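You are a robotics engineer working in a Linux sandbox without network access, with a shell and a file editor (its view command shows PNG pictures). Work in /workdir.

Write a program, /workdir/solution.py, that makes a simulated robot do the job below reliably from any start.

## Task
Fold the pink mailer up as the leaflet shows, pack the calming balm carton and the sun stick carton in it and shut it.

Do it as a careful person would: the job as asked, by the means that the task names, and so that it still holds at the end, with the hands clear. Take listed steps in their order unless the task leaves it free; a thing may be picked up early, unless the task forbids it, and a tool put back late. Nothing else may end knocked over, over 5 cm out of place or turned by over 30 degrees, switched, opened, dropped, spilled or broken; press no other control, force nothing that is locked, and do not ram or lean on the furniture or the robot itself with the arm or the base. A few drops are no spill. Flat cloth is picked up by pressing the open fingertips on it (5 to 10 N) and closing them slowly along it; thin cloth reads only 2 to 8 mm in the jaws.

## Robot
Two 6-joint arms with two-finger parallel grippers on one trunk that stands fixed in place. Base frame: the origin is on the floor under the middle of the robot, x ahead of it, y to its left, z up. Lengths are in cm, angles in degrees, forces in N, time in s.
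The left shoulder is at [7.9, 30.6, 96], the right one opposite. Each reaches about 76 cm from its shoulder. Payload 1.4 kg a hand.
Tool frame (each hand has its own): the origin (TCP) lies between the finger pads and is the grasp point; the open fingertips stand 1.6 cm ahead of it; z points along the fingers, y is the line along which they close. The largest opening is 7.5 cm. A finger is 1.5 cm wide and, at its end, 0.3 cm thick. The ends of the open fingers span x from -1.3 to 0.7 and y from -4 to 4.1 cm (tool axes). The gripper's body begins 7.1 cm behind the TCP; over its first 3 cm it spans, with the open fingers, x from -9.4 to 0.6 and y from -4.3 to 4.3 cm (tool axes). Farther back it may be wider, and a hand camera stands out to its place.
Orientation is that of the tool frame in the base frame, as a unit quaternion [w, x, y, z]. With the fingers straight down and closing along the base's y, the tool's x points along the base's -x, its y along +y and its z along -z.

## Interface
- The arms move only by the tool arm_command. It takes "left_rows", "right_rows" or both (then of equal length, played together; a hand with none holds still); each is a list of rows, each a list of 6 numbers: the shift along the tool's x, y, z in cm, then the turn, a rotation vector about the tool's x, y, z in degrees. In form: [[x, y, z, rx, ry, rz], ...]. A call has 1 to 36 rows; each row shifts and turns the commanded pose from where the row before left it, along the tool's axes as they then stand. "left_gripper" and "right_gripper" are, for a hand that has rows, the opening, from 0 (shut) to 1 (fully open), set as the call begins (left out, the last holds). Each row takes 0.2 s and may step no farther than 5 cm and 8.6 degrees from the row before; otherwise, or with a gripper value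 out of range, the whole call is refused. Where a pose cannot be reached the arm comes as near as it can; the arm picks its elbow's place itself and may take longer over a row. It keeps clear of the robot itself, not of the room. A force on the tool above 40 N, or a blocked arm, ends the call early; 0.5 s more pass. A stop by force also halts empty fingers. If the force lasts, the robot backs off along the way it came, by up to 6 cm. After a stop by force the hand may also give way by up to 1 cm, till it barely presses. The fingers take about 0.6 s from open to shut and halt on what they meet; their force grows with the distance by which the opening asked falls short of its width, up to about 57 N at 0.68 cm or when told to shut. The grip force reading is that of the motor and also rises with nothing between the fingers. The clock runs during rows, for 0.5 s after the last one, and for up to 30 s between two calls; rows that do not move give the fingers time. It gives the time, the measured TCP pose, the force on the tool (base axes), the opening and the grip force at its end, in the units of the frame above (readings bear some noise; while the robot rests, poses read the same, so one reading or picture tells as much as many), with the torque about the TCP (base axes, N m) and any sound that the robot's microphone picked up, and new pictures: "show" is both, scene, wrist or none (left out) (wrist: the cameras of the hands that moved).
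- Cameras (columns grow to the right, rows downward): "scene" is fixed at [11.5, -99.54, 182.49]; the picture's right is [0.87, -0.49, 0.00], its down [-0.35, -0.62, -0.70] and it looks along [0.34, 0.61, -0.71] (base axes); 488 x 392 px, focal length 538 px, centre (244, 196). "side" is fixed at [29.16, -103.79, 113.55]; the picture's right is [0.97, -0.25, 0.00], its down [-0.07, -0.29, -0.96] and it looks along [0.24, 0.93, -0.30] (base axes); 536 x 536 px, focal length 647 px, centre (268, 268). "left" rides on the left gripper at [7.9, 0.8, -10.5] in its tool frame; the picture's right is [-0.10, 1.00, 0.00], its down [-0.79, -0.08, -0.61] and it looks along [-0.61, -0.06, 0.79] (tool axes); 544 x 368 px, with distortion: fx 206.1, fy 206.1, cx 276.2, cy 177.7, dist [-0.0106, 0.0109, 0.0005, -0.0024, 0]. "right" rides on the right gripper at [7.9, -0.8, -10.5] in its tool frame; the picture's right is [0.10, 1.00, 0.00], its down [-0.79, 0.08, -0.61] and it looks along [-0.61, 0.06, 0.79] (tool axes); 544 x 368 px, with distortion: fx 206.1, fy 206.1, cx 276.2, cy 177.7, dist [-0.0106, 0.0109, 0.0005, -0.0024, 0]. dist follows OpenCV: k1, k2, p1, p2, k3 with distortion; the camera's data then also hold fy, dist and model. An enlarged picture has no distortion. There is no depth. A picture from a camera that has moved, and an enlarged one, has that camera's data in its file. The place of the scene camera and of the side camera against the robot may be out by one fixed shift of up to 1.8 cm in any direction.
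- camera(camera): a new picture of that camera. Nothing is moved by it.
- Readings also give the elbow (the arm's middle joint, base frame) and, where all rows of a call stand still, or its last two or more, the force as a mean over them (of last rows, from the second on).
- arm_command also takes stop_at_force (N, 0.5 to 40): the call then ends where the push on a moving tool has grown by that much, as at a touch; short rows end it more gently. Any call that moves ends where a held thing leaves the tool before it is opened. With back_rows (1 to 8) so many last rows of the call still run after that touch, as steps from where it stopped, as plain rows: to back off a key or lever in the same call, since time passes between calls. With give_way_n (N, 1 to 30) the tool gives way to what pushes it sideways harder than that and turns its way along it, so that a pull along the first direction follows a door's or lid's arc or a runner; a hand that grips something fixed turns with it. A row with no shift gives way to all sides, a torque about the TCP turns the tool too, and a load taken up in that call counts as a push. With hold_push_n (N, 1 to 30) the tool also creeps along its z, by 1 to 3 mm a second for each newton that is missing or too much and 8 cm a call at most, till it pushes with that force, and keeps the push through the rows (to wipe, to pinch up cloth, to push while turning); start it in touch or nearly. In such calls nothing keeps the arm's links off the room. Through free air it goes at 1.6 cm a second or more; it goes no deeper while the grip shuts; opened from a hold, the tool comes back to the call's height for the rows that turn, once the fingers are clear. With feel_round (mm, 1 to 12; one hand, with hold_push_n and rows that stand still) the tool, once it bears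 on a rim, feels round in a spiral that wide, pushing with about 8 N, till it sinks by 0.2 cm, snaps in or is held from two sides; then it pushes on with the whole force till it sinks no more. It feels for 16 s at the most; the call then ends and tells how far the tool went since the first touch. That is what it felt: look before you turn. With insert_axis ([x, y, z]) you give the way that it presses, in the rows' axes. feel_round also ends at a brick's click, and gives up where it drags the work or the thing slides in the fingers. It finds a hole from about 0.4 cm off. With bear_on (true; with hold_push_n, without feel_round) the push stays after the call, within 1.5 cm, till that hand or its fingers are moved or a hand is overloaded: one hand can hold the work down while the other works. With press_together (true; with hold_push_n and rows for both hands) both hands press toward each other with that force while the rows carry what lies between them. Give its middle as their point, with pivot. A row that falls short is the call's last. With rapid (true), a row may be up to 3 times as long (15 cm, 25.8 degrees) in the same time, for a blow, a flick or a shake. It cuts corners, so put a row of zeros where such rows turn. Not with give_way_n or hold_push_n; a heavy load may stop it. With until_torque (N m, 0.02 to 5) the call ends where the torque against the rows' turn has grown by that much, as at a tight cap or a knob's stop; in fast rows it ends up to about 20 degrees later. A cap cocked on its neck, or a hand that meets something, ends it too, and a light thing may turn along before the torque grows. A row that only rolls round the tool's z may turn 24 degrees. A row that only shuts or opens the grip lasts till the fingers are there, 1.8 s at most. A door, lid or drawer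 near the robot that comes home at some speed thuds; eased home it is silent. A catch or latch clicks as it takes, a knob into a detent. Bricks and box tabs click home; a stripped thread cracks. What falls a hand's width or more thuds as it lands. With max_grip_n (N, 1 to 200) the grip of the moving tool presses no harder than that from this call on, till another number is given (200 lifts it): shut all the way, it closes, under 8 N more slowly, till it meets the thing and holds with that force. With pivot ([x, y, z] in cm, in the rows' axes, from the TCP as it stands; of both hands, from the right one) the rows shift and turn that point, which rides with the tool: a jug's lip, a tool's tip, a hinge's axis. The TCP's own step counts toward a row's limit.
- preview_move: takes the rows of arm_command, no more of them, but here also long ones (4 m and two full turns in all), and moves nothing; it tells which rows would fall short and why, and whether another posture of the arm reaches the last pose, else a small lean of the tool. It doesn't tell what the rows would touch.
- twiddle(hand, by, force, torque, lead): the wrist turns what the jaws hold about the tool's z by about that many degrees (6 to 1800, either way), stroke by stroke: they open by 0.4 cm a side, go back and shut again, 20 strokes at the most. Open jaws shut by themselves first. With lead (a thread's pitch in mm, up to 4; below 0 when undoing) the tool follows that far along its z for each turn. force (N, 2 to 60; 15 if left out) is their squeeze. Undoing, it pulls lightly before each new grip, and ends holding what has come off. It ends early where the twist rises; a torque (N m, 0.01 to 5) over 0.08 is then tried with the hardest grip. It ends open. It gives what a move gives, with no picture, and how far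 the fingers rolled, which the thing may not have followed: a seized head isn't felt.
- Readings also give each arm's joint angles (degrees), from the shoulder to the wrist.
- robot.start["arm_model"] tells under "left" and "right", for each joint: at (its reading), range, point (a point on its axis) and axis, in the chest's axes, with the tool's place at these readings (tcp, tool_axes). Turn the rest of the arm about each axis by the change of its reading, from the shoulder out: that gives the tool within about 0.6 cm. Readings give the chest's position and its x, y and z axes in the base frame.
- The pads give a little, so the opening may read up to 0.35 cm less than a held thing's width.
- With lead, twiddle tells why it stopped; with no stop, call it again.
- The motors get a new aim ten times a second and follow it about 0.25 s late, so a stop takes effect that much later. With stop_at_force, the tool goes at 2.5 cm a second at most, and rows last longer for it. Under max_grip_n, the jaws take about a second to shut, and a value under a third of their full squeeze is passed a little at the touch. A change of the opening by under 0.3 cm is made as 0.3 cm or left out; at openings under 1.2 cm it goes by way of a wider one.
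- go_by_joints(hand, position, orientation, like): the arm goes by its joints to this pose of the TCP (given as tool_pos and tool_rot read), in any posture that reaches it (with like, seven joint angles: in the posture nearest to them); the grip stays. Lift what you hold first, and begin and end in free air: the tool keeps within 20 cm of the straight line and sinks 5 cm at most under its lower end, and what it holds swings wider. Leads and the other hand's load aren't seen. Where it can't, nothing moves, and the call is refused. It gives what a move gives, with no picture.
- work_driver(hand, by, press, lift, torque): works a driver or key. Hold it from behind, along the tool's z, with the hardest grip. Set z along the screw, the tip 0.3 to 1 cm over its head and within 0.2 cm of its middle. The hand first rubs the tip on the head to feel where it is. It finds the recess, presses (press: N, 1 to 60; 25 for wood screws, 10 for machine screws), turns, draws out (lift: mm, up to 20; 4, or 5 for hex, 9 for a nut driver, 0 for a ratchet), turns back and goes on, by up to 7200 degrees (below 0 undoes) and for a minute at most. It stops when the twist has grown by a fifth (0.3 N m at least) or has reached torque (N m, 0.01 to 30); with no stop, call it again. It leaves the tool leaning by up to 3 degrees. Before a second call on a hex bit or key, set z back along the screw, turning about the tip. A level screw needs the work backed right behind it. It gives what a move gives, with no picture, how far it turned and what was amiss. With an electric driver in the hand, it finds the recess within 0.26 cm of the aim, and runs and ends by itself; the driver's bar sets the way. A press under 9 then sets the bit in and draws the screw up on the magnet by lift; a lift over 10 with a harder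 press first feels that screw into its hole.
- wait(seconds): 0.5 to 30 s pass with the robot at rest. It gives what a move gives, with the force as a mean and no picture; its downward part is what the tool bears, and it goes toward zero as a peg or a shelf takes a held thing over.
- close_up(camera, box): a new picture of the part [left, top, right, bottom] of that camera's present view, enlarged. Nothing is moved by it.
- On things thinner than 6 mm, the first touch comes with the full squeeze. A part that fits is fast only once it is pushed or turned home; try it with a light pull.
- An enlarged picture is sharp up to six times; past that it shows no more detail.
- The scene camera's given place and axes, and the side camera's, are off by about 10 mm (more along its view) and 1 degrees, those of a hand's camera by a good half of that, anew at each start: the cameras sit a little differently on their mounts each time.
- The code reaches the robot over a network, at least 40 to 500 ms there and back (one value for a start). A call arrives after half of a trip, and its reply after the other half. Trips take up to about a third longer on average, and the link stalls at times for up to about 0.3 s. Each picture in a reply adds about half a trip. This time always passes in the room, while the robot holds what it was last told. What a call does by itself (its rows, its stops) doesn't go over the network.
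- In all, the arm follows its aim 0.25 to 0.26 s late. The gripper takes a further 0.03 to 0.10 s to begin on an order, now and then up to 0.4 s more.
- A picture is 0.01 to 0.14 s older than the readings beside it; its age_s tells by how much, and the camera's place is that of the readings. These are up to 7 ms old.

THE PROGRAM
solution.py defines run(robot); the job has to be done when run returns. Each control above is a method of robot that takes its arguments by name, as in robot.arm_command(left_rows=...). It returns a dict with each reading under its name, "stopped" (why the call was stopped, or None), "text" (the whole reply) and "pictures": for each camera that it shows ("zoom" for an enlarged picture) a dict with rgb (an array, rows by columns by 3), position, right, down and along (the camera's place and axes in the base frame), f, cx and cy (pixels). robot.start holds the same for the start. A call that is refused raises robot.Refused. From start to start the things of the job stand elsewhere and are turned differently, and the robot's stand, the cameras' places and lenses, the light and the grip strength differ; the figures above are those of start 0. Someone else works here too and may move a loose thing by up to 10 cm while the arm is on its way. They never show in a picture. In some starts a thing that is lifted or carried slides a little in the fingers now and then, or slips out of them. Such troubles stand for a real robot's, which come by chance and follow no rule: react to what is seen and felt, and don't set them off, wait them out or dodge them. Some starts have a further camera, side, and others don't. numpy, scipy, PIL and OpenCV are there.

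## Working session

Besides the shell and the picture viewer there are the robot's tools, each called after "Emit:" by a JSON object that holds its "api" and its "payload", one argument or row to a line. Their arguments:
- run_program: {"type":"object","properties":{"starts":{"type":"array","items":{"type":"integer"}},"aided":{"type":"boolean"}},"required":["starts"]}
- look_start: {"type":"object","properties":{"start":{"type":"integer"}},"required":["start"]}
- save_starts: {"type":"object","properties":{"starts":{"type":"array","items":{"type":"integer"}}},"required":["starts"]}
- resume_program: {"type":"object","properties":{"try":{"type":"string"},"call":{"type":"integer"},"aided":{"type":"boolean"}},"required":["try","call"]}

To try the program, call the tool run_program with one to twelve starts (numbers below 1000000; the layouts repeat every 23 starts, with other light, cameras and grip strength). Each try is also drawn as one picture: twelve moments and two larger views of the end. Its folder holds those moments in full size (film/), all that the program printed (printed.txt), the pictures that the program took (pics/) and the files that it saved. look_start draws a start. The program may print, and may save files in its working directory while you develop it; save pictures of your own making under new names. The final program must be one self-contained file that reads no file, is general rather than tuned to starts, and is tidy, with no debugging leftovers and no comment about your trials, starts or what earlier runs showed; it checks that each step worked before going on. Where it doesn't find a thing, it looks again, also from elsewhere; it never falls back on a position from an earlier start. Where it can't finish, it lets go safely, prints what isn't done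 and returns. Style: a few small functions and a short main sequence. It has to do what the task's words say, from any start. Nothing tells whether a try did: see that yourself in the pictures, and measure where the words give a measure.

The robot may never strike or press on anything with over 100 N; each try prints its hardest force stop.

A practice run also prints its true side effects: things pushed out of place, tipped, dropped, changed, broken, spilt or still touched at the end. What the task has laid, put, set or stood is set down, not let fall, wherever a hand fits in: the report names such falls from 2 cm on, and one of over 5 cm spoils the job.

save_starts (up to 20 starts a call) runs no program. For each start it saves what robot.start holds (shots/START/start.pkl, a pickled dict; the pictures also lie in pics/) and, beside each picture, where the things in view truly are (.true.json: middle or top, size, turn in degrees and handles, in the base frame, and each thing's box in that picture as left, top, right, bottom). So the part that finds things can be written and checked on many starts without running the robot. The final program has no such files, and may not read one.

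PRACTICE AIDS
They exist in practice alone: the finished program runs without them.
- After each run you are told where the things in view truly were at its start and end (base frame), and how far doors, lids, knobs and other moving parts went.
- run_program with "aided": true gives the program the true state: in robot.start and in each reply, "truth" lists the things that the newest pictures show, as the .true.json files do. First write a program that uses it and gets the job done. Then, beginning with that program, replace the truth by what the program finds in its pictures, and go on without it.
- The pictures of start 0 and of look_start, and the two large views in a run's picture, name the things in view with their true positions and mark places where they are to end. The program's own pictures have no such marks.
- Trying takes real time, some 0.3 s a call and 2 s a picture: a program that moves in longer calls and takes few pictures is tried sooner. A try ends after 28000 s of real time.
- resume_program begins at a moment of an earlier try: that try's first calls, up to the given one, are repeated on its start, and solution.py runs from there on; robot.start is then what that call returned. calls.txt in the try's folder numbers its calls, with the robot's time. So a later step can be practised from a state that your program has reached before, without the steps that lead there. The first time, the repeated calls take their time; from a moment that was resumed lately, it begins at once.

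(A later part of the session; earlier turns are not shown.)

```bash
cd /workdir && wc dev/*.py && cat dev/steps.py
```

```text
    32    102   1821 dev/a2.py
    22     65   1211 dev/a3.py
    22     74   1210 dev/a4.py
    15     69   1037 dev/a5.py
    12     32    592 dev/a6.py
   226   1511  11403 dev/arm.py
   135    944   6713 dev/arm_old.py
    11     56    922 dev/b.py
    80    319   4237 dev/base0.py
    99    436   5594 dev/base1.py
    93    481   6366 dev/dbg.py
    60    294   3655 dev/dbg_old.py
    15     31    960 dev/e1.py
    16     58   1046 dev/e10.py
    21     75   1269 dev/e11.py
    22     58   1380 dev/e12.py
    22     90   1730 dev/e13.py
    18     58   1223 dev/e14.py
     9     34    544 dev/e15.py
     6     20    371 dev/e16.py
     4     14    258 dev/e17.py
    15     55    772 dev/e18.py
    10     44    778 dev/e19.py
    17     44   1004 dev/e2.py
     5     14    222 dev/e20.py
     5     12    183 dev/e21.py
     5     11    228 dev/e22.py
    15     45    917 dev/e23.py
     9     34    627 dev/e24.py
    18     77   1293 dev/e3.py
    27     61   1470 dev/e4.py
    26     57   1411 dev/e5.py
    29     78   1475 dev/e6.py
    36    106   1857 dev/e7.py
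    15     42    884 dev/e8.py
     7     12    255 dev/e9.py
     9     21    539 dev/g1.py
    18     52   1274 dev/g10.py
     6     14    392 dev/g11.py
     8     17    518 dev/g12.py
    12     28    772 dev/g13.py
    15     39    987 dev/g14.py
    19     51   1080 dev/g2.py
    19     65   1273 dev/g3.py
    22     82   1555 dev/g4.py
    17     56   1042 dev/g5.py
     8     21    459 dev/g6.py
    24     65   1279 dev/g7.py
    28     92   1648 dev/g8.py
     4     14    325 dev/g9.py
    72    284   4658 dev/geo.py
    52    107    909 dev/head.py
    11     60    655 dev/lg.py
    12     61    800 dev/mont.py
   111    378   7986 dev/ops.py
   160    540  11729 dev/ops_old.py
   111    378   7986 dev/ops_proto.py
    18     60   1306 dev/pv.py
   681   4015  31713 dev/steps.py
     8     49    643 dev/t.py
    14     76    755 dev/t2.py
    16     85   1102 dev/t3.py
     7     21    245 dev/t4.py
     6     24    368 dev/t5.py
     7     25    471 dev/t6.py
   285   2039  15096 dev/vis.py
   216   1580  11479 dev/vis_old.py
    11     50    721 dev/vt.py
    15     54   1122 dev/x1.py
     3      7    115 dev/x2.py
    11     27    516 dev/x3.py
  3215  16050 180436 total


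# ---------------------------------------------------------------- finding things
STATIONS = ((27, 31), (40, 36), (15, 34))               # places to look from, in the room


def go_home(hands, station=STATIONS[0]):
    hands[0].cell.move({hand: [hand.above(3 * (hand.read()[0][2] < TABLE + 17)), hand.pose(*station, 19, frame=ROOM)]
                        for hand in hands}, grip=OPEN)


def calibrate(cell):
    errors = []
    for station in STATIONS[::-1]:
        go_home(cell.hands, station)
        errors.append([hand.mount_error() for hand in cell.hands])
    for hand, error in zip(cell.hands, np.median(errors, 0)):
        hand.mount = error
    print(A(errors).reshape(3, 6))  #D


def find_mailer(cell):
    anywhere = Mailer([45, 0, TABLE], np.eye(3), cell.mailer.angles if cell.mailer else ())
    for station in STATIONS:
        go_home(cell.hands, station)
        (seen, found), hand = max(((search(hand.view(), anywhere, 22, np.arange(0, 360, 8)), hand)
                                   for hand in cell.hands), key=lambda pair: pair[0][1])
        if found > .6:
            hand.adopt(seen)
            return hand.other.look()
    raise Trouble('the mailer is not to be seen')


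def spot_carton(hand, name):
    """Roughly where a carton lies."""
    cell = hand.cell
    for station in STATIONS:
        go_home(cell.hands, station)
        for look in (hand.view, hand.other.view, lambda: View(cell.robot.camera(camera='scene')['pictures']['scene'])):
            carton, miss = find_carton(look(), name)
            if miss < 2 and 15 < carton.origin[0] < 85 and abs(carton.origin[1]) < 65:
                return carton
    raise Trouble(f'the {name} carton is not to be seen')


# ---------------------------------------------------------------- handling the cartons
GRASP = .7                                              # height of the fingertips when they hold a carton


def best_grasp(hand, carton, pitches, leans):
    """Frame, lean and pitch of the least slanted grasp across the carton that the arm reaches well."""
    def cost(grasp):
        frame, lean, pitch = grasp
        slack = min(hand.slack(*hand.pose(0, 0, z, lean, pitch, frame=frame)) for z in (GRASP, 7))
        return abs(pitch - pitches[0]) / 40 + abs(lean) / 8 + 3 * max(2 - slack, 0)
    frames = [Mailer(carton.origin, carton.axes @ Rz(a)) for a in (0, 180)]
    return min(itertools.product(frames, leans, pitches), key=cost)


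def pick_up(hand, name, pitches, leans=(0,)):
    """Takes a carton by its long sides, looking again till it has lain still; gives the pitch of the hand."""
    carton = spot_carton(hand, name)
    for height in (11, 6, 6, 6, 6):
        frame, lean, pitch = best_grasp(hand, carton, pitches, leans)
        hand.move(hand.pose(0, -height * sin(pitch), height, lean, pitch, frame=frame))
        view = hand.view()
        last, (carton, miss) = carton, find_carton(view, name)
        saw_carton(hand, name, view, carton, miss, lean, pitch)  #D
        if miss > 2:
            raise Trouble(f'the {name} carton is not where it was')
        turned = abs(wrap(heading(carton.axes) - heading(last.axes), 180))
        if height < 7 and miss < .4 and norm(carton.origin - last.origin) < 1.5 and turned < 8:
            break
    frame = Mailer(carton.origin, frame.axes @ Rz(wrap(heading(carton.axes) - heading(frame.axes), 180)))
    at = [hand.pose(0, -.4 * sin(pitch), z, lean, pitch, frame=frame) for z in (3.5, GRASP)]
    hand.move(*at, step=1.5, stop_at_force=14)
    hand.move(at[1], grip=0, max_grip_n=8)
    hand.move(at[0], step=1.5)
    check_held(hand, name)
    return pitch


def check_held(hand, name):
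    if abs(hand.width() - CARTONS[name][0]) > .6:
        raise Trouble(f'the {name} carton is not in the hand')


def park(hand, name):
    """Lays a carton aside, lengthwise to the robot, so that the blank has room."""
    pitch = pick_up(hand, name, (0, 10, 20, 30, 40, -10, -20, -30), (0, 8, -8, 16, -16))

    def at(ahead, z):
        return hand.pose(47, ahead, z, 0, pitch, frame=ROOM)
    ahead = max((44, 46, 42, 39, 36), key=lambda ahead: min(3, *(hand.slack(*at(ahead, z)) for z in (0, 8))))
    hand.move(at(ahead, 3), step=2)
    hand.move(at(ahead, GRASP + .1), step=1)
    check_held(hand, name)
    hand.move(hand.aim, hand.aim, grip=OPEN, max_grip_n=200)
    hand.move(hand.above(3))
    go_home([hand])


# ---------------------------------------------------------------- placing the blank
def stroke(cell, shift, turn):
    """Shifts and turns the flat blank with a fingertip of each hand on it."""
    middle = cell.mailer.origin + cell.mailer.axes @ [0, 3, 0]
    more = 1.08 + 3 / np.hypot(norm(shift), 10.5 * np.radians(turn))     # the soft arms lag by 3 cm

    def at(hand, pitch, t, z, press=0):
        frame = Mailer(middle + t * more * shift, Rz(-90 + (t - .5) * more * turn))
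        return hand.pose(10.5, 0, z, 22, pitch, push=(0, 0, -press), frame=frame)
    pitches = {hand: max((0, 8, -8, 16, -16, 24, 32, 40), key=lambda pitch: min(
        2, *(hand.slack(*at(hand, pitch, t, z)) for t in (0, 1) for z in (0, 8)))) for hand in cell.hands}

    def go(*places, **options):
        cell.move({hand: [at(hand, pitch, *place) for place in places] for hand, pitch in pitches.items()}, **options)
    go((0, 8), grip=0)
    for hand in cell.hands:
        hand.look()
    if norm(cell.mailer.origin + cell.mailer.axes @ [0, 3, 0] - middle) > 2.5:
        return
    go((0, 1), (0, .4, 7), *[(t, .4, 7) for t in (.25, .5, .75, 1)], (1, .8), (1, 8), step=1.5, turn=4)
    cell.mailer = Mailer(middle + shift + Rz(turn) @ (cell.mailer.origin - middle), Rz(turn) @ cell.mailer.axes)
    cell.right.look()


def lay_sideways(cell):
    """Brings the blank before the robot with the lid to one side, clear of the leaflet while it turns."""
    for strokes in range(9):
        mailer = cell.mailer
        middle, turn = mailer.origin + mailer.axes @ [0, 3, 0], wrap(-heading(mailer.axes), 180)
        shift = A([40, 0, TABLE]) - Rz(turn) @ mailer.axes @ [0, 2, 0] - middle
        if max(norm(shift) / 1.5, abs(turn) / 3) < 1 + strokes / 12:
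            return
        stroke(cell, shift * 11 / max(norm(shift), 11), np.clip(turn, -33, 33) * (middle[0] < 48))
    raise Trouble('the blank does not come along')


# ---------------------------------------------------------------- front and back wall
# The blank lies sideways here, so each hand has one of the two walls on its own side.
def front_and_lid_hands(cell):
    return cell.hands if cell.mailer.axes[1, 1] < 0 else cell.hands[::-1]


def pin(hand, x, y, lean, force):
    """Presses the blank onto the table with shut fingers."""
    z = .3 + .3 * sin(lean)
    hand.move(hand.pose(x, y, z + 7, lean), grip=0)
    hand.look()
    hand.move(hand.pose(x, y, z + 2, lean), hand.pose(x, y, z + .2, lean), step=1.5)
    hand.press(lambda push: hand.pose(x, y, z, lean, push=push), force)


def peel(hand, name, crease, edge, y):
    """Raises a flat flap a little: the pad of one open finger presses on its edge and draws it up."""
    finger = (.05, -3.75, 1.85)

    def at(x, z, push=(0, 0, 0)):
        return hand.pose(x, y, z, 9, point=finger, push=push)
    for push in (12, 12, 13, 13, 14):
        hand.move(at(edge + 1, 7), at(edge + .8, 3), grip=OPEN)
        hand.look()
        hand.move(at(edge + .8, .5), at(edge + .8, -.1, (0, 0, -3)), at(edge, -.1, (-2, 0, -3)),
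                  at(edge, -.1, (-push - 1, 0, -2)), step=.6)
        lead, reached = 1.5, 0
        for a in range(0, 51, 10):
            z = (edge - crease) * sin(a)
            hand.move(at(crease + (edge - crease) * cos(a), z + lead, (-push * cos(a), 0, -push * sin(a))), step=1)
            x, _, height = hand.where(finger)
            if VERB[0] > 2: peek(hand, 'peel%d' % a, finger, 'lead %.1f' % lead)  #D
            if np.hypot(x - crease, height) < edge - crease - 1.6:
                break
            lead, reached = np.clip(lead + .7 * (z - height), 0, 5), np.degrees(np.arctan2(height, x - crease))
        hand.move(at(edge, z + 1.5), step=2)
        hand.cell.bend({name: max(.45 * reached, hand.cell.mailer.angles[name])})
        print('   peeled', push, round(reached))  #D
        if reached > 33:
            return
    raise Trouble(f'the {name} flap does not come up')


def see_flap(hand, name, edge):
    """The angle of a flap, seen slantwise from outside."""
    hand.move(hand.pose(edge + 6, -1, 10, 30), grip=0)
    return hand.gauge({name: (0, 105)})[name]


def slide_under(hand, edge, y):
    hand.move(hand.pose(edge + 2, y, 1.5, 55))
    hand.move(hand.pose(edge + 1, y, .5, 55), hand.pose(edge - 1.2, y, .6, 55, push=(-1.5, 0, 0)), step=1.2)


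def behind(angle, radius, gap):
    """The place just behind a flap that stands at this angle, from its crease."""
    return A([radius * cos(angle) + gap * sin(angle), 0, HALF + radius * sin(angle) - gap * cos(angle)])


def overbend(hand, angles, radius, limit, seconds):
    """Lays a wall over, far past upright, for it springs back by half."""
    def place(angle):
        push = np.interp(angle, (20, 90, 135, 150), (1, 3.5, 5, 12))
        return ([5.65, -2.5, 0] + behind(angle, radius, .3), (np.interp(angle, (90, 150), (55, 38)), 8, 0),
                TIP, (-push * sin(angle), 0, push * cos(angle)), 0)
    passed = hand.trace([place(angle) for angle in angles], limit, tries=3)
    hand.cell.robot.wait(seconds=seconds)
    peek(hand, 'over', TIP, passed)  #D
    back = [place(angle) for angle in range(angles[max(passed - 1, 0)], 55, -10)]
    hand.move(*[hand.pose(*at, *facing) for at, facing, *_ in back], hand.pose(17, -2.5, 5, 55, 8), step=1.2)


def crease_front(cell):
    hand, helper = front_and_lid_hands(cell)
    pin(helper, 2.5, -2.5, 38, 28)
    if cell.mailer.angles['front'] < 13:
        peel(hand, 'front', 5.65, 11.85, -2.7)
    if see_flap(hand, 'front', 11.85) < 12:
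        raise Trouble('the front wall does not come up')
    slide_under(hand, 11.85, -2.5)
    overbend(hand, (20, 40, 60, 80, 100, 118, 133), 4.7, 14, 1)
    cell.bend({'front': 72})
    angle = see_flap(hand, 'front', 11.85)
    cell.move({helper: [helper.above(1), helper.pose(8, -2, 12, 30)], hand: [hand.aim, hand.pose(17, -1, 13, 45)]})
    if angle < 55:
        raise Trouble('the front wall does not stay up')


def raise_tuck(cell):
    """Bends the tuck flap up, so that a finger gets under it and the lid."""
    helper, hand = front_and_lid_hands(cell)
    cell.move({hand: [hand.pose(31, -1, 10, 9)], helper: [helper.pose(-8, -1, 13, 42)]})
    pin(helper, -16.3, -1, 42, 28)
    peel(hand, 'tuck', 22.91, 28.55, -1)
    helper.move(helper.above(1), helper.pose(-14, -1, 12, 42), helper.pose(1, 1.5, 13, 22))
    if see_flap(hand, 'tuck', 28.55) < 12:
        raise Trouble('the tuck flap does not come up')


def crease_back(cell):
    helper, hand = front_and_lid_hands(cell)
    pin(helper, 1.8, 1.5, 22, 22)
    slide_under(hand, 28.55, -1)
    hand.move(*[hand.pose(x, -2.5, z, 55, 8) for x, z in ((26, 4), (22, 8), (17, 9.5))],
              *[hand.pose(x, -2.5, z, 55, 8, push=(-2, 0, 1.5)) for x, z in ((12.5, 8), (9, 5))], step=1.5)
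    overbend(hand, (68, 84, 100, 112, 123, 133, 143, 150, 156, 160), 5.2, 31, 12)
    cell.move({helper: [helper.above(1), helper.pose(2.5, 1, 10, 22), helper.pose(16, -7, 16, 15)],
               hand: [hand.aim, hand.pose(24, -4, 6, 50), hand.pose(30, -8, 16, 15)]}, step=2)
    cell.bend({'back': 85, 'lid': -25, 'left back ear': -30, 'right back ear': -30})
    angles = helper.gauge({'back': (0, 105), 'lid': (-50, 20), 'tuck': (-10, 50),
                           'left back ear': (-60, 10), 'right back ear': (-60, 10)})
    allnow(cell)  #D
    if angles['back'] < 75:
        raise Trouble('the back wall does not stay up')


# ---------------------------------------------------------------- holding the box by its front wall
BENCH = A([41., 0, TABLE])                              # where the box stands, its front to the robot
TCP = (0, 0, 0)


def on_front_wall(hand, mailer, x, lean, up=0, out=0, press=0):
    return hand.pose(x, -5.65 - out, 4.3 + up, lean, 0, 90, TCP, (0, 0, -press), mailer)


def grip_wall(hand, way):
    hand.move(*way, step=1.5, grip=OPEN)
    hand.move(*[way[-1]] * 3, grip=0, max_grip_n=200)
    if not .1 < hand.width() < .6:
        raise Trouble('the wall is not in the hand')


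def bring_to_bench(hand, x, lean):
    """Grips the front wall and sets the box on its place, facing the robot."""
    cell = hand.cell
    start = cell.mailer
    out = min(3 / np.tan(np.radians(start.angles['front'])), 2.5)
    grip_wall(hand, [on_front_wall(hand, start, x, lean, up, out) for up in (8, 5, 0)])
< truncated lines 349-436 >
...       return
        fold_ear(hand, wall)
    raise Trouble('the ears do not stay in')


def raise_side(hand):
    """Gets a finger under the side flap while the other hand lifts the box, and sets the flap upright."""
    holder, outer = hand.other, hand.name + ' outer'
    if hand.cell.mailer.angles[hand.name + ' inner'] > 30:
        return hand.move(*[hand.pose(x, -3.8, z, 55, 28, point=(.05, -3.7, 1.85))
                           for x, z in ((24, 6), (18, 2), (12, 3))], step=1.5, grip=7.4)
    hand.move(hand.pose(25, -3.8, 8, 55, 28), hand.pose(24, -3.8, 2, 55, 28), grip=0)
    down = holder.aim
    holder.move(holder.above(3.5), step=1)
    peek(hand, 'lifted')  #D
    hand.move(hand.pose(23.5, -3.8, .9, 55, 28), hand.pose(19.5, -3.8, .9, 55, 28, push=(-1, 0, 0)), step=1.5)
    holder.move(down, step=1)
    peek(hand, 'under')  #D
    hand.trace([([8.83, -1, 0] + behind(a, r, .45), (55, 28, 0), TIP, (-2 * sin(a), 0, 2 * cos(a)), 0)
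                for a, r in ((20, 10.5), (45, 9), (70, 8), (90, 7.4))], 16)
    if hand.gauge({outer: (0, 90)})[outer] < 50:
        raise Trouble('the side flap does not come up')


def roll_side(hand):
    def cup(angle, lean, grip):
        at = A([8.83 - .69 * sin(angle / 2) - 4.7 * sin(angle) + .2 * cos(angle), -1,
                6.45 + .69 * cos(angle / 2) + 4.7 * cos(angle) + .2 * sin(angle)])
        return at, (lean, 28, 0), (.05, grip / 2, 1.85), (-2.5 * cos(angle), 0, -2.5 * sin(angle)), grip
    hand.trace([cup(*k) for k in ((28, 55, 7.4), (44, 52, 7.4), (60, 45, 7.4), (75, 38, 7.4), (90, 28, 7.4),
                                  (105, 20, 6.8), (120, 14, 6), (135, 10, 5), (150, 6, 3.8))], 16)


def side_wall(hand, outer, top, inner):
    return {hand.name + ' outer': outer, hand.name + ' top': top, hand.name + ' inner': inner}


def latch_side(hand):
    """Pinches the doubled wall and presses on it with the gripper's crossbar, till its tabs click.
    They get home only when the ears lie low, that is, with the front and back wall upright."""
    def at(push=(0, 0, 0), y=3, z=1.3, pitch=48):
        return hand.pose(8.48, y, z, 0, pitch, point=(0, 0, 1.85), push=push)
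    cell = hand.cell
    first = cell.mailer.angles[hand.other.name + ' top'] < 80
    hand.move(at(y=-1, z=3.2, pitch=28), at(z=3.2), grip=3, step=1)
    for wall in ('back', 'front', 'back', 'front'):
        for _ in range(3):
            if hand.width() > 1.25 or not first:
                hand.move(at(z=2.7), at(z=2.7), grip=2.5, step=1, max_grip_n=200)
                hand.move(at(z=3.2), *[at(z=3.8)] * 4, grip=0, max_grip_n=40)
                peek(hand, 'pinched', (0, 0, 1.85), hand.width())  #D
            if hand.width() < 1.25:
                break
        if first:
            hand.move(at(z=2.2), grip=0, max_grip_n=12)
            change_hold(hand.other, wall)
            peek(hand, 'changed', (0, 0, 1.85), hand.width())  #D
        hand.move(at(z=2.2), grip=0, max_grip_n=5)
        hand.press(at, 22)
        peek(hand, 'pressed', (0, 0, 1.85), hand.width())  #D
        if cell.clicks:
            break
        hand.move(at(z=2.2), step=1)
    hand.move(at(z=2.2), step=1)
    hand.move(at(z=2.6), grip=3, max_grip_n=200)
    hand.move(at(y=0, z=5, pitch=40), at(y=-4, z=10, pitch=30), hand.pose(19, -5, 12, 30, 12))


def close_side(hand):
    cell = hand.cell
    locked, sprung = side_wall(hand, 90, 90, 90), side_wall(hand, 52, 44, 65)
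    if not checkpoint(cell, hold, 1): hold(hand.other)  #D
    if not checkpoint(cell, fold_ears, 1): fold_ears(hand)  #D
    if not checkpoint(cell, raise_side, 1): raise_side(hand)  #D
    cell.bend(sprung)
    cell.clicks = 0
    if not checkpoint(cell, roll_side, 1): roll_side(hand)  #D
    if not checkpoint(cell, latch_side, 1): latch_side(hand)  #D
    let_go(hand.other)
    if hand.choose(locked, sprung) is sprung:
        raise Trouble('the side wall is not locked')
    cell.bend({name: 90 for name in ('front', 'back', hand.name + ' front ear', hand.name + ' back ear')})
    go_home([hand])


# ---------------------------------------------------------------- packing
def pack(hand, name):
    """Sets a carton down in the hand's own half of the box."""
    cell = hand.cell
    pitch = pick_up(hand, name, (25, 20, 30, 15))
    place = A([5 - CARTONS[name][0] / 2, 0, 0])

    def at(z, offset=0):
        return hand.pose(*(place - offset + [0, -.4 * sin(pitch), z]), 0, pitch)
    hand.move(at(3, A([-19, 2, 0])), at(9.5, A([-15, 2, 0])), at(9.5), step=2)
    check_held(hand, name)
    view = hand.view()
    carton, miss = find_carton(view, name, TABLE + hand.where()[2] - GRASP)
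    saw_carton(hand, name, view, carton, miss, 0, pitch)  #D
    offset = (carton.origin - cell.mailer.origin) @ cell.mailer.axes * [hand.side, 1, 1] - hand.where()
    print('   in hand', offset, miss, hand.width())  #D
    hand.look('lid', view=view)
    offset = A([0, .6 * (offset[1] - .4 * sin(pitch)), 0]) * (miss < .5)
    hand.move(at(9.5, offset), at(GRASP + .4, offset), step=1, stop_at_force=14)
    peek(hand, 'set')  #D
    check_held(hand, name)
    hand.move(hand.aim, hand.aim, grip=hand.width() + 1.1, max_grip_n=200)
    hand.move(at(11, offset), step=2)
    view = hand.view()
    carton, miss = find_carton(view, name, TABLE + 2 * HALF)
    saw_carton(hand, name, view, carton, miss, 0, pitch)  #D
    go_home([hand])


# ---------------------------------------------------------------- wings, tuck flap and lid
def see_lid(hand):
    """The angles of the lid and the tuck flap, seen from the side."""
    hand.move(hand.pose(20, -1, 17, 40, 10), grip=0)
    angles = hand.gauge({'lid': (-50, 50), 'tuck': (0, 100)})
    return angles['lid'], angles['tuck']


def see_wings(hand):
    """The angles of the wings, seen from the front."""
    hand.move(hand.pose(16, -8, 22, 0, 25), hand.pose(0, -5, 20, 0, 28), grip=0)
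    angles = hand.gauge({'lid': (-50, 30), 'left wing': (-9, 120), 'right wing': (-9, 120)})
    go_home([hand])
    return angles


def crease_tuck(hand):
    """Pinches the tuck flap by its corner and bends it over, leaving it spring enough to hold the lid."""
    def at(lid, tuck, away=0):
        place, into = outside('tuck', 5.7 + .75 * away, 26 + .65 * away, {'back': 90, 'lid': lid, 'tuck': tuck})
        return hand.pose(*(place + .6 * into), 49, np.clip(lid + tuck, 0, 84), -90, TCP)
    hold(hand.other)
    lid, tuck = see_lid(hand)
    hand.move(hand.pose(20, 4, 24, 49, 0, -60), *[at(lid, tuck, away) for away in (7, 3, 0)], grip=OPEN)
    hand.move(hand.aim, grip=0, max_grip_n=20)
    if not .1 < hand.width() < .7:
        raise Trouble('the tuck flap is not in the hand')
    hand.move(*[at(-29, angle) for angle in (*np.linspace(tuck, 113, 8), 113, 100, 85, 70)],
              at(-15, 60), at(0, 55), at(18, 52), at(18, 52), at(0, 55), turn=5)
    hand.move(hand.aim, hand.aim, grip=OPEN, max_grip_n=200)
    hand.move(at(0, 55, 7), hand.pose(20, 0, 22, 49, 10, -60))
    if see_lid(hand)[1] < 40:
        raise Trouble('the tuck flap does not stay bent')
    go_home([hand])
    let_go(hand.other)


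def start_wing(hand):
    """Pinches a wing and turns it about its crease, which leaves the lid where it is."""
    lid, wing = see_lid(hand)[0], hand.cell.mailer.angles[hand.name + ' wing']

    def at(angle, away=0, lid=0):
        mailer = hand.cell.mailer
        crease = mailer.origin + mailer.axes @ [7.72 * hand.side, 5.65 - 7 * sin(lid), 0]
        return hand.pose(3.5 + away, 0, 13.3 + away / 2, 58, 0, 90, TCP,
                         frame=Mailer(crease, mailer.axes @ Rz(-angle * hand.side)))
    hand.move(at(wing, 8, lid), at(wing, 4, lid), at(wing, 0, lid), at(wing), grip=OPEN)
    hand.move(hand.aim, grip=0, max_grip_n=20)
    peek(hand, 'pinched', TCP, hand.width())  #D
    if not .1 < hand.width() < .7:
        raise Trouble('the wing is not in the hand')
    hand.move(*[at(angle) for angle in (*np.linspace(wing, 82, 6), 82, 65, 50)], turn=5)
    hand.move(hand.aim, hand.aim, grip=4, max_grip_n=200)
    hand.move(at(50, 4), at(45, 8))
    hand.cell.bend({hand.name + ' wing': 38})


def fold_wing(hand):
    """Swings a wing in with one open finger and pinches it flat on the lid, for it springs back by half."""
    def place(x, y, z, push=(0, 0, 0), grip=OPEN):
        y -= 6 * sin(hand.cell.mailer.angles['lid'])
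        return A([x, y, z]), (58, 0, -90), (.05, -grip / 2, 1.85), push, grip

    def pose(*at):
        at, facing, point, *_ = place(*at)
        return hand.pose(*at, *facing, point)
    see_lid(hand)
    hand.move(hand.pose(20, 4, 17, 55, 5, -60), pose(17, 5, 13.5), pose(13.5, 4.8, 12), grip=OPEN)
    hand.look('lid', hand.name + ' wing')
    gauged(hand, ('lid', hand.name + ' wing'))  #D
    hand.trace([place(11.4, 3.2, 11.9, (-.5, -1, 0)), place(10.4, 1.7, 11.9, (-1.5, -2, 0)),
                place(9.2, 1.2, 12.1, (-2.5, -1, 0)), place(7.8, 1.3, 12.5, (-2.5, 0, 0)),
                place(6.4, 2.1, 12.8, (-2.5, 1, 0)), place(5.3, 3, 12.8, (-2, 2, 0), 5),
                place(4.6, 4, 12.8, (-1, 1, 0), 3)], 16)
    hand.move(*[hand.aim] * 8, grip=0, max_grip_n=25)
    peek(hand, 'flat', TIP, hand.width())  #D
    hand.move(*[pose(x, y, 12.8, (0, 0, 0), 5) for x, y in ((5.3, 3), (6.4, 2.4), (8, 2.2), (10, 2.3), (14, 2.5))],
              pose(18, 2, 15), hand.pose(20, 0, 17, 50, 10, -45), step=1, grip=5, max_grip_n=200)
    hand.cell.bend({hand.name + ' wing': 95, 'lid': 0})


def fold_wings(cell):
    for _ in range(5):
        angles = see_wings(cell.right)
        hand = min(cell.hands, key=lambda hand: angles[hand.name + ' wing'])
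        if angles[hand.name + ' wing'] > 84:
            return
        hold(hand.other)
        if angles[hand.name + ' wing'] < 28:
            start_wing(hand)
        fold_wing(hand)
        go_home([hand])
        let_go(hand.other)
    raise Trouble('the wings do not stay in')


def see_top(hand):
    """The angle of the lid when it is down, seen from the side."""
    hand.move(hand.pose(12, -2, 14, 30, 8), hand.pose(15, -1, 8, 45, 10), grip=0)
    return hand.gauge({'lid': (42, 90), 'tuck': (42, 90)})['lid']


def steer_tuck(hand):
    """Brings the lid down with one finger on it and one on the tuck flap, which so enters behind the front wall."""
    def cup(lid, tuck, force):
        place, into = outside('tuck', 0, 22.91 + radius, {'back': 90, 'lid': lid, 'tuck': tuck})
        grip = min(2 * radius * cos(tuck / 2) + .5 * sin(tuck / 2) + .3, OPEN)
        return place + .35 * into, (28, max(lid + tuck / 2 - 90, 10), 90), (.05, grip / 2, 1.85), force * into, grip

    def on_lid(lid):
        place, into = outside('lid', 0, 19.5, {'back': 90, 'lid': lid})
        return place + .35 * into, (28, 5, 90), (.05, -2.75, 1.85), 3 * into, 5.5
    (lid, tuck), radius = see_lid(hand), 4.7
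    at, facing, point, *_ = cup(lid, tuck, 0)
    hand.move(hand.pose(15, -2, 22, 35, 12, 60), hand.pose(*(at + 2 * UP), *facing, point), grip=OPEN)
    hand.look('lid', 'tuck')
    for leg in (((lid, tuck, 0), (15, 62, 1), (30, 72, 1.5)), ((39, 83, 2), (45, 95, 2.5))):
        way = [cup(*k) for k in leg]
        hand.trace(way, 16)
        hand.cell.bend({'lid': leg[-1][0], 'tuck': leg[-1][1]})
        hand.look('lid', 'tuck')
        gauged(hand, ('lid', 'tuck'))  #D
        crease = outside('tuck', 0, 22.91, hand.cell.mailer.angles)[0]
        radius = np.clip(norm((hand.where(way[-1][2]) - crease)[1:]), 2.5, 4.4)
    hand.trace([cup(lid, tuck, 3) for lid, tuck in ((49, 109), (53, 118), (58, 120), (63, 119), (68, 116))], 16)
    hand.trace([on_lid(lid) for lid in (76, 86)], 16)
    hand.move(hand.above(2), step=1)
    peek(hand, 'off')  #D


def shut_lid(cell):
    hand, backstop = cell.right, cell.left
    see_lid(backstop)
    way = [backstop.pose(17, 7, 8, 55), *[backstop.pose(x, 7.8, 2.5, 52, -3) for x in (13, 0)]]
    backstop.move(*way, backstop.pose(0, 6.1, 2.5, 52, -6), step=1.5)
    steer_tuck(hand)
    backstop.move(backstop.pose(0, 9, 2.5, 52, -3), backstop.pose(13, 8.5, 2.5, 52, -3), way[0], step=2)
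    go_home([backstop])
    cell.bend({'lid': 90, 'tuck': 90})
    if see_top(hand) > 62:
        hand.move(hand.pose(10, -3.5, 12, 20, 10), hand.pose(0, -3.5, 10, 0, 10))
        hand.press(lambda push: hand.pose(0, -3.5, 6.7, 0, 10, push=push), 8)
        hand.move(hand.above(4), step=1)
    lid = see_top(hand)
    go_home([hand])
    allnow(cell)  #D
    if lid < 82:
        raise Trouble('the lid does not stay shut')


# ---------------------------------------------------------------- the job
def withdraw(cell):
    """Sets down a carton that is still held, lets go and takes the hands away."""
    for hand in cell.hands:
        with contextlib.suppress(Trouble, cell.robot.Refused):
            if 3 < hand.width() < 4.8 and cell.reading[hand.name + '_finger_force'] > 4:
                hand.move(hand.above(GRASP - hand.where()[2]), step=1, stop_at_force=8)
    for hand in sorted(cell.hands, key=lambda hand: hand.force()[2]):
        with contextlib.suppress(Trouble, cell.robot.Refused):
            hand.move(hand.above(0), grip=max(hand.width(), 5.5), max_grip_n=200)
            hand.move(hand.above(7), step=2)
        with contextlib.suppress(Trouble, cell.robot.Refused):
            go_home([hand])


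def attempt(cell, step, *arguments):
    """Does a step, and anew if it goes wrong; tells whether it has worked."""
    if checkpoint(cell, step): return True  #D
    for tries in range(3):
        try:
            if tries:
                with contextlib.suppress(Trouble):
                    find_mailer(cell)
            step(*arguments)
            return True
        except (Trouble, cell.robot.Refused) as trouble:
            print(f'{step.__name__}: {trouble}')
            failed(cell, step, trouble)  #D
            withdraw(cell)
    return False


def run(robot):
    cell = Cell(robot)
    left, right = cell.hands
    job = [('checking the cameras', calibrate, cell),
           ('finding the mailer', find_mailer, cell),
           ('laying the calming balm aside', park, left, 'calming balm'),
           ('laying the sun stick aside', park, right, 'sun stick'),
           ('placing the blank', lay_sideways, cell),
           ('folding the front wall', crease_front, cell),
           ('lifting the lid', raise_tuck, cell),
           ('folding the back wall', crease_back, cell),
           ('turning the mailer round', face_robot, cell),
           ('folding the right side', close_side, right),
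           ('folding the left side', close_side, left),
           ('packing the calming balm', pack, left, 'calming balm'),
           ('packing the sun stick', pack, right, 'sun stick'),
           ('folding the tuck flap', crease_tuck, right),
           ('folding the wings', fold_wings, cell),
           ('shutting the lid', shut_lid, cell)]
    while job and attempt(cell, *job[0][1:]):
        job.pop(0)
    print('Not done: ' + ', '.join(what for what, *_ in job) if job else 'The mailer is packed and shut.')
```

```bash
cd /workdir && sed -n 238,350p dev/steps.py
```

```text
def crease_back(cell):
    helper, hand = front_and_lid_hands(cell)
    pin(helper, 1.8, 1.5, 22, 22)
    slide_under(hand, 28.55, -1)
    hand.move(*[hand.pose(x, -2.5, z, 55, 8) for x, z in ((26, 4), (22, 8), (17, 9.5))],
              *[hand.pose(x, -2.5, z, 55, 8, push=(-2, 0, 1.5)) for x, z in ((12.5, 8), (9, 5))], step=1.5)
    overbend(hand, (68, 84, 100, 112, 123, 133, 143, 150, 156, 160), 5.2, 31, 12)
    cell.move({helper: [helper.above(1), helper.pose(2.5, 1, 10, 22), helper.pose(16, -7, 16, 15)],
               hand: [hand.aim, hand.pose(24, -4, 6, 50), hand.pose(30, -8, 16, 15)]}, step=2)
    cell.bend({'back': 85, 'lid': -25, 'left back ear': -30, 'right back ear': -30})
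    angles = helper.gauge({'back': (0, 105), 'lid': (-50, 20), 'tuck': (-10, 50),
                           'left back ear': (-60, 10), 'right back ear': (-60, 10)})
    allnow(cell)  #D
    if angles['back'] < 75:
        raise Trouble('the back wall does not stay up')


# ---------------------------------------------------------------- holding the box by its front wall
BENCH = A([41., 0, TABLE])                              # where the box stands, its front to the robot
TCP = (0, 0, 0)


def on_front_wall(hand, mailer, x, lean, up=0, out=0, press=0):
    return hand.pose(x, -5.65 - out, 4.3 + up, lean, 0, 90, TCP, (0, 0, -press), mailer)


def grip_wall(hand, way):
    hand.move(*way, step=1.5, grip=OPEN)
    hand.move(*[way[-1]] * 3, grip=0, max_grip_n=200)
    if not .1 < hand.width() < .6:
        raise Trouble('the wall is not in the hand')


def bring_to_bench(hand, x, lean):
    """Grips the front wall and sets the box on its place, facing the robot."""
    cell = hand.cell
    start = cell.mailer
    out = min(3 / np.tan(np.radians(start.angles['front'])), 2.5)
    grip_wall(hand, [on_front_wall(hand, start, x, lean, up, out) for up in (8, 5, 0)])
    hand.move(on_front_wall(hand, start, x, lean), step=1.5)
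    turn = wrap(-90 - heading(start.axes))
    way = [Mailer(start.origin + t * (BENCH - start.origin), Rz(t * turn) @ start.axes, start.angles)
           for t in np.linspace(0, 1, 7)]
    cell.mailer = way[-1]
    hand.move(*[on_front_wall(hand, mailer, x, lean, 1.2) for mailer in way],
              on_front_wall(hand, cell.mailer, x, lean), step=1.5, turn=4)


def let_go(hand):
    """Opens the hand and draws it back along its fingers."""
    p, R = hand.read()
    hand.move((p, R), grip=5)
    hand.move((p - 8 * R[:, 2], R), step=2)
    go_home([hand])


def face_robot(cell):
    hand = front_and_lid_hands(cell)[1]
    go_home([hand.other], STATIONS[1])
    hand.move(hand.pose(22, -8, 26, 10, 20), hand.pose(0, -9, 25, 0, 25),
              on_front_wall(hand, cell.mailer, 0, 30, 9, 1))
    hand.look('front')
    bring_to_bench(hand, 0, 30)
    let_go(hand)
    hand.look('front', 'back', 'lid')


def hold(hand):
    """Holds the box down by its front wall, from the hand's own side."""
    hand.move(hand.pose(14, -6, 14, 36, 5, 75), grip=OPEN)
    hand.look('front', 'lid')
    bring_to_bench(hand, 3, 47)
    hand.move(on_front_wall(hand, hand.cell.mailer, 3, 47, press=8), step=1)
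    hand.cell.bend({'front': 90})
    peek(hand, 'held', TCP)  #D


def change_hold(hand, wall):
    """Goes round the open side of the box and holds this wall upright, the back wall by its ear."""
    def on_ear(x, y, z, pitch=0):
        return hand.pose(x, y, z, 42, pitch, -90, TCP)
    mailer = hand.cell.mailer
    way = [on_front_wall(hand, mailer, 3, 47, 0, .5), on_front_wall(hand, mailer, 9, 47, 6, .5),
           hand.pose(19, -3, 14, 40, 5, 45), hand.pose(21, 2, 13, 40, 5, -45), on_ear(17, 6.5, 10), on_ear(11.6, 6.5, 4.3)]
    hand.move(hand.above(0), grip=OPEN)
    grip_wall(hand, way[1:] if wall == 'back' else way[-2::-1])
    hand.move(on_ear(11.6, 5.4, 4, 5) if wall == 'back' else on_front_wall(hand, mailer, 3, 47, press=8), step=.5, turn=2)


# ---------------------------------------------------------------- ears and side walls
def outside(name, x, y, angles):
    """The place just outside a panel at this point of the flat blank, and the way into the panel."""
    turn, shift = (part[NAMES.index(name)] for part in Mailer([0, 0, 0], np.eye(3), angles).frames())
    return turn @ [x, y, -.6] + shift, turn[:, 2]


def see_side(hand):
    hand.move(hand.pose(19, -5, 12, 30, 12), grip=0)
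    return hand.gauge({'back': (45, 100), 'lid': (-50, 20),
                       hand.name + ' back ear': (-60, 110), hand.name + ' front ear': (-30, 110)})


def fold_ear(hand, wall):
    """Swings an ear in and on, nearly against its wall, for it springs back by half."""
    end, angles = 1 if wall == 'back' else -1, hand.cell.mailer.angles

    def at(angle, radius=3.6, push=2., up=0):
        place, into = outside(f'right {wall} ear', 8.48 + radius, 7.65 * end, {**angles, f'right {wall} ear': angle})
        facing = (50, np.interp(angle, (0, 60), (0, 10)), -30) if wall == 'front' else [
            np.interp(angle, (0, 60, 110, 160), k) for k in ((50, 45, 45, 36), (0, 45, 45, 40), (0, -50, -50, -58))]
        return hand.pose(*place[:2], max(place[2], 1.6) + up, *facing, push=push * into)
    start = np.clip(angles[f'{hand.name} {wall} ear'] - 25, -60, 0)
    hand.move(at(start + 15, 7.5, 0, 4), at(start, 6.3 if end > 0 else 4.8, 0), step=2)
```

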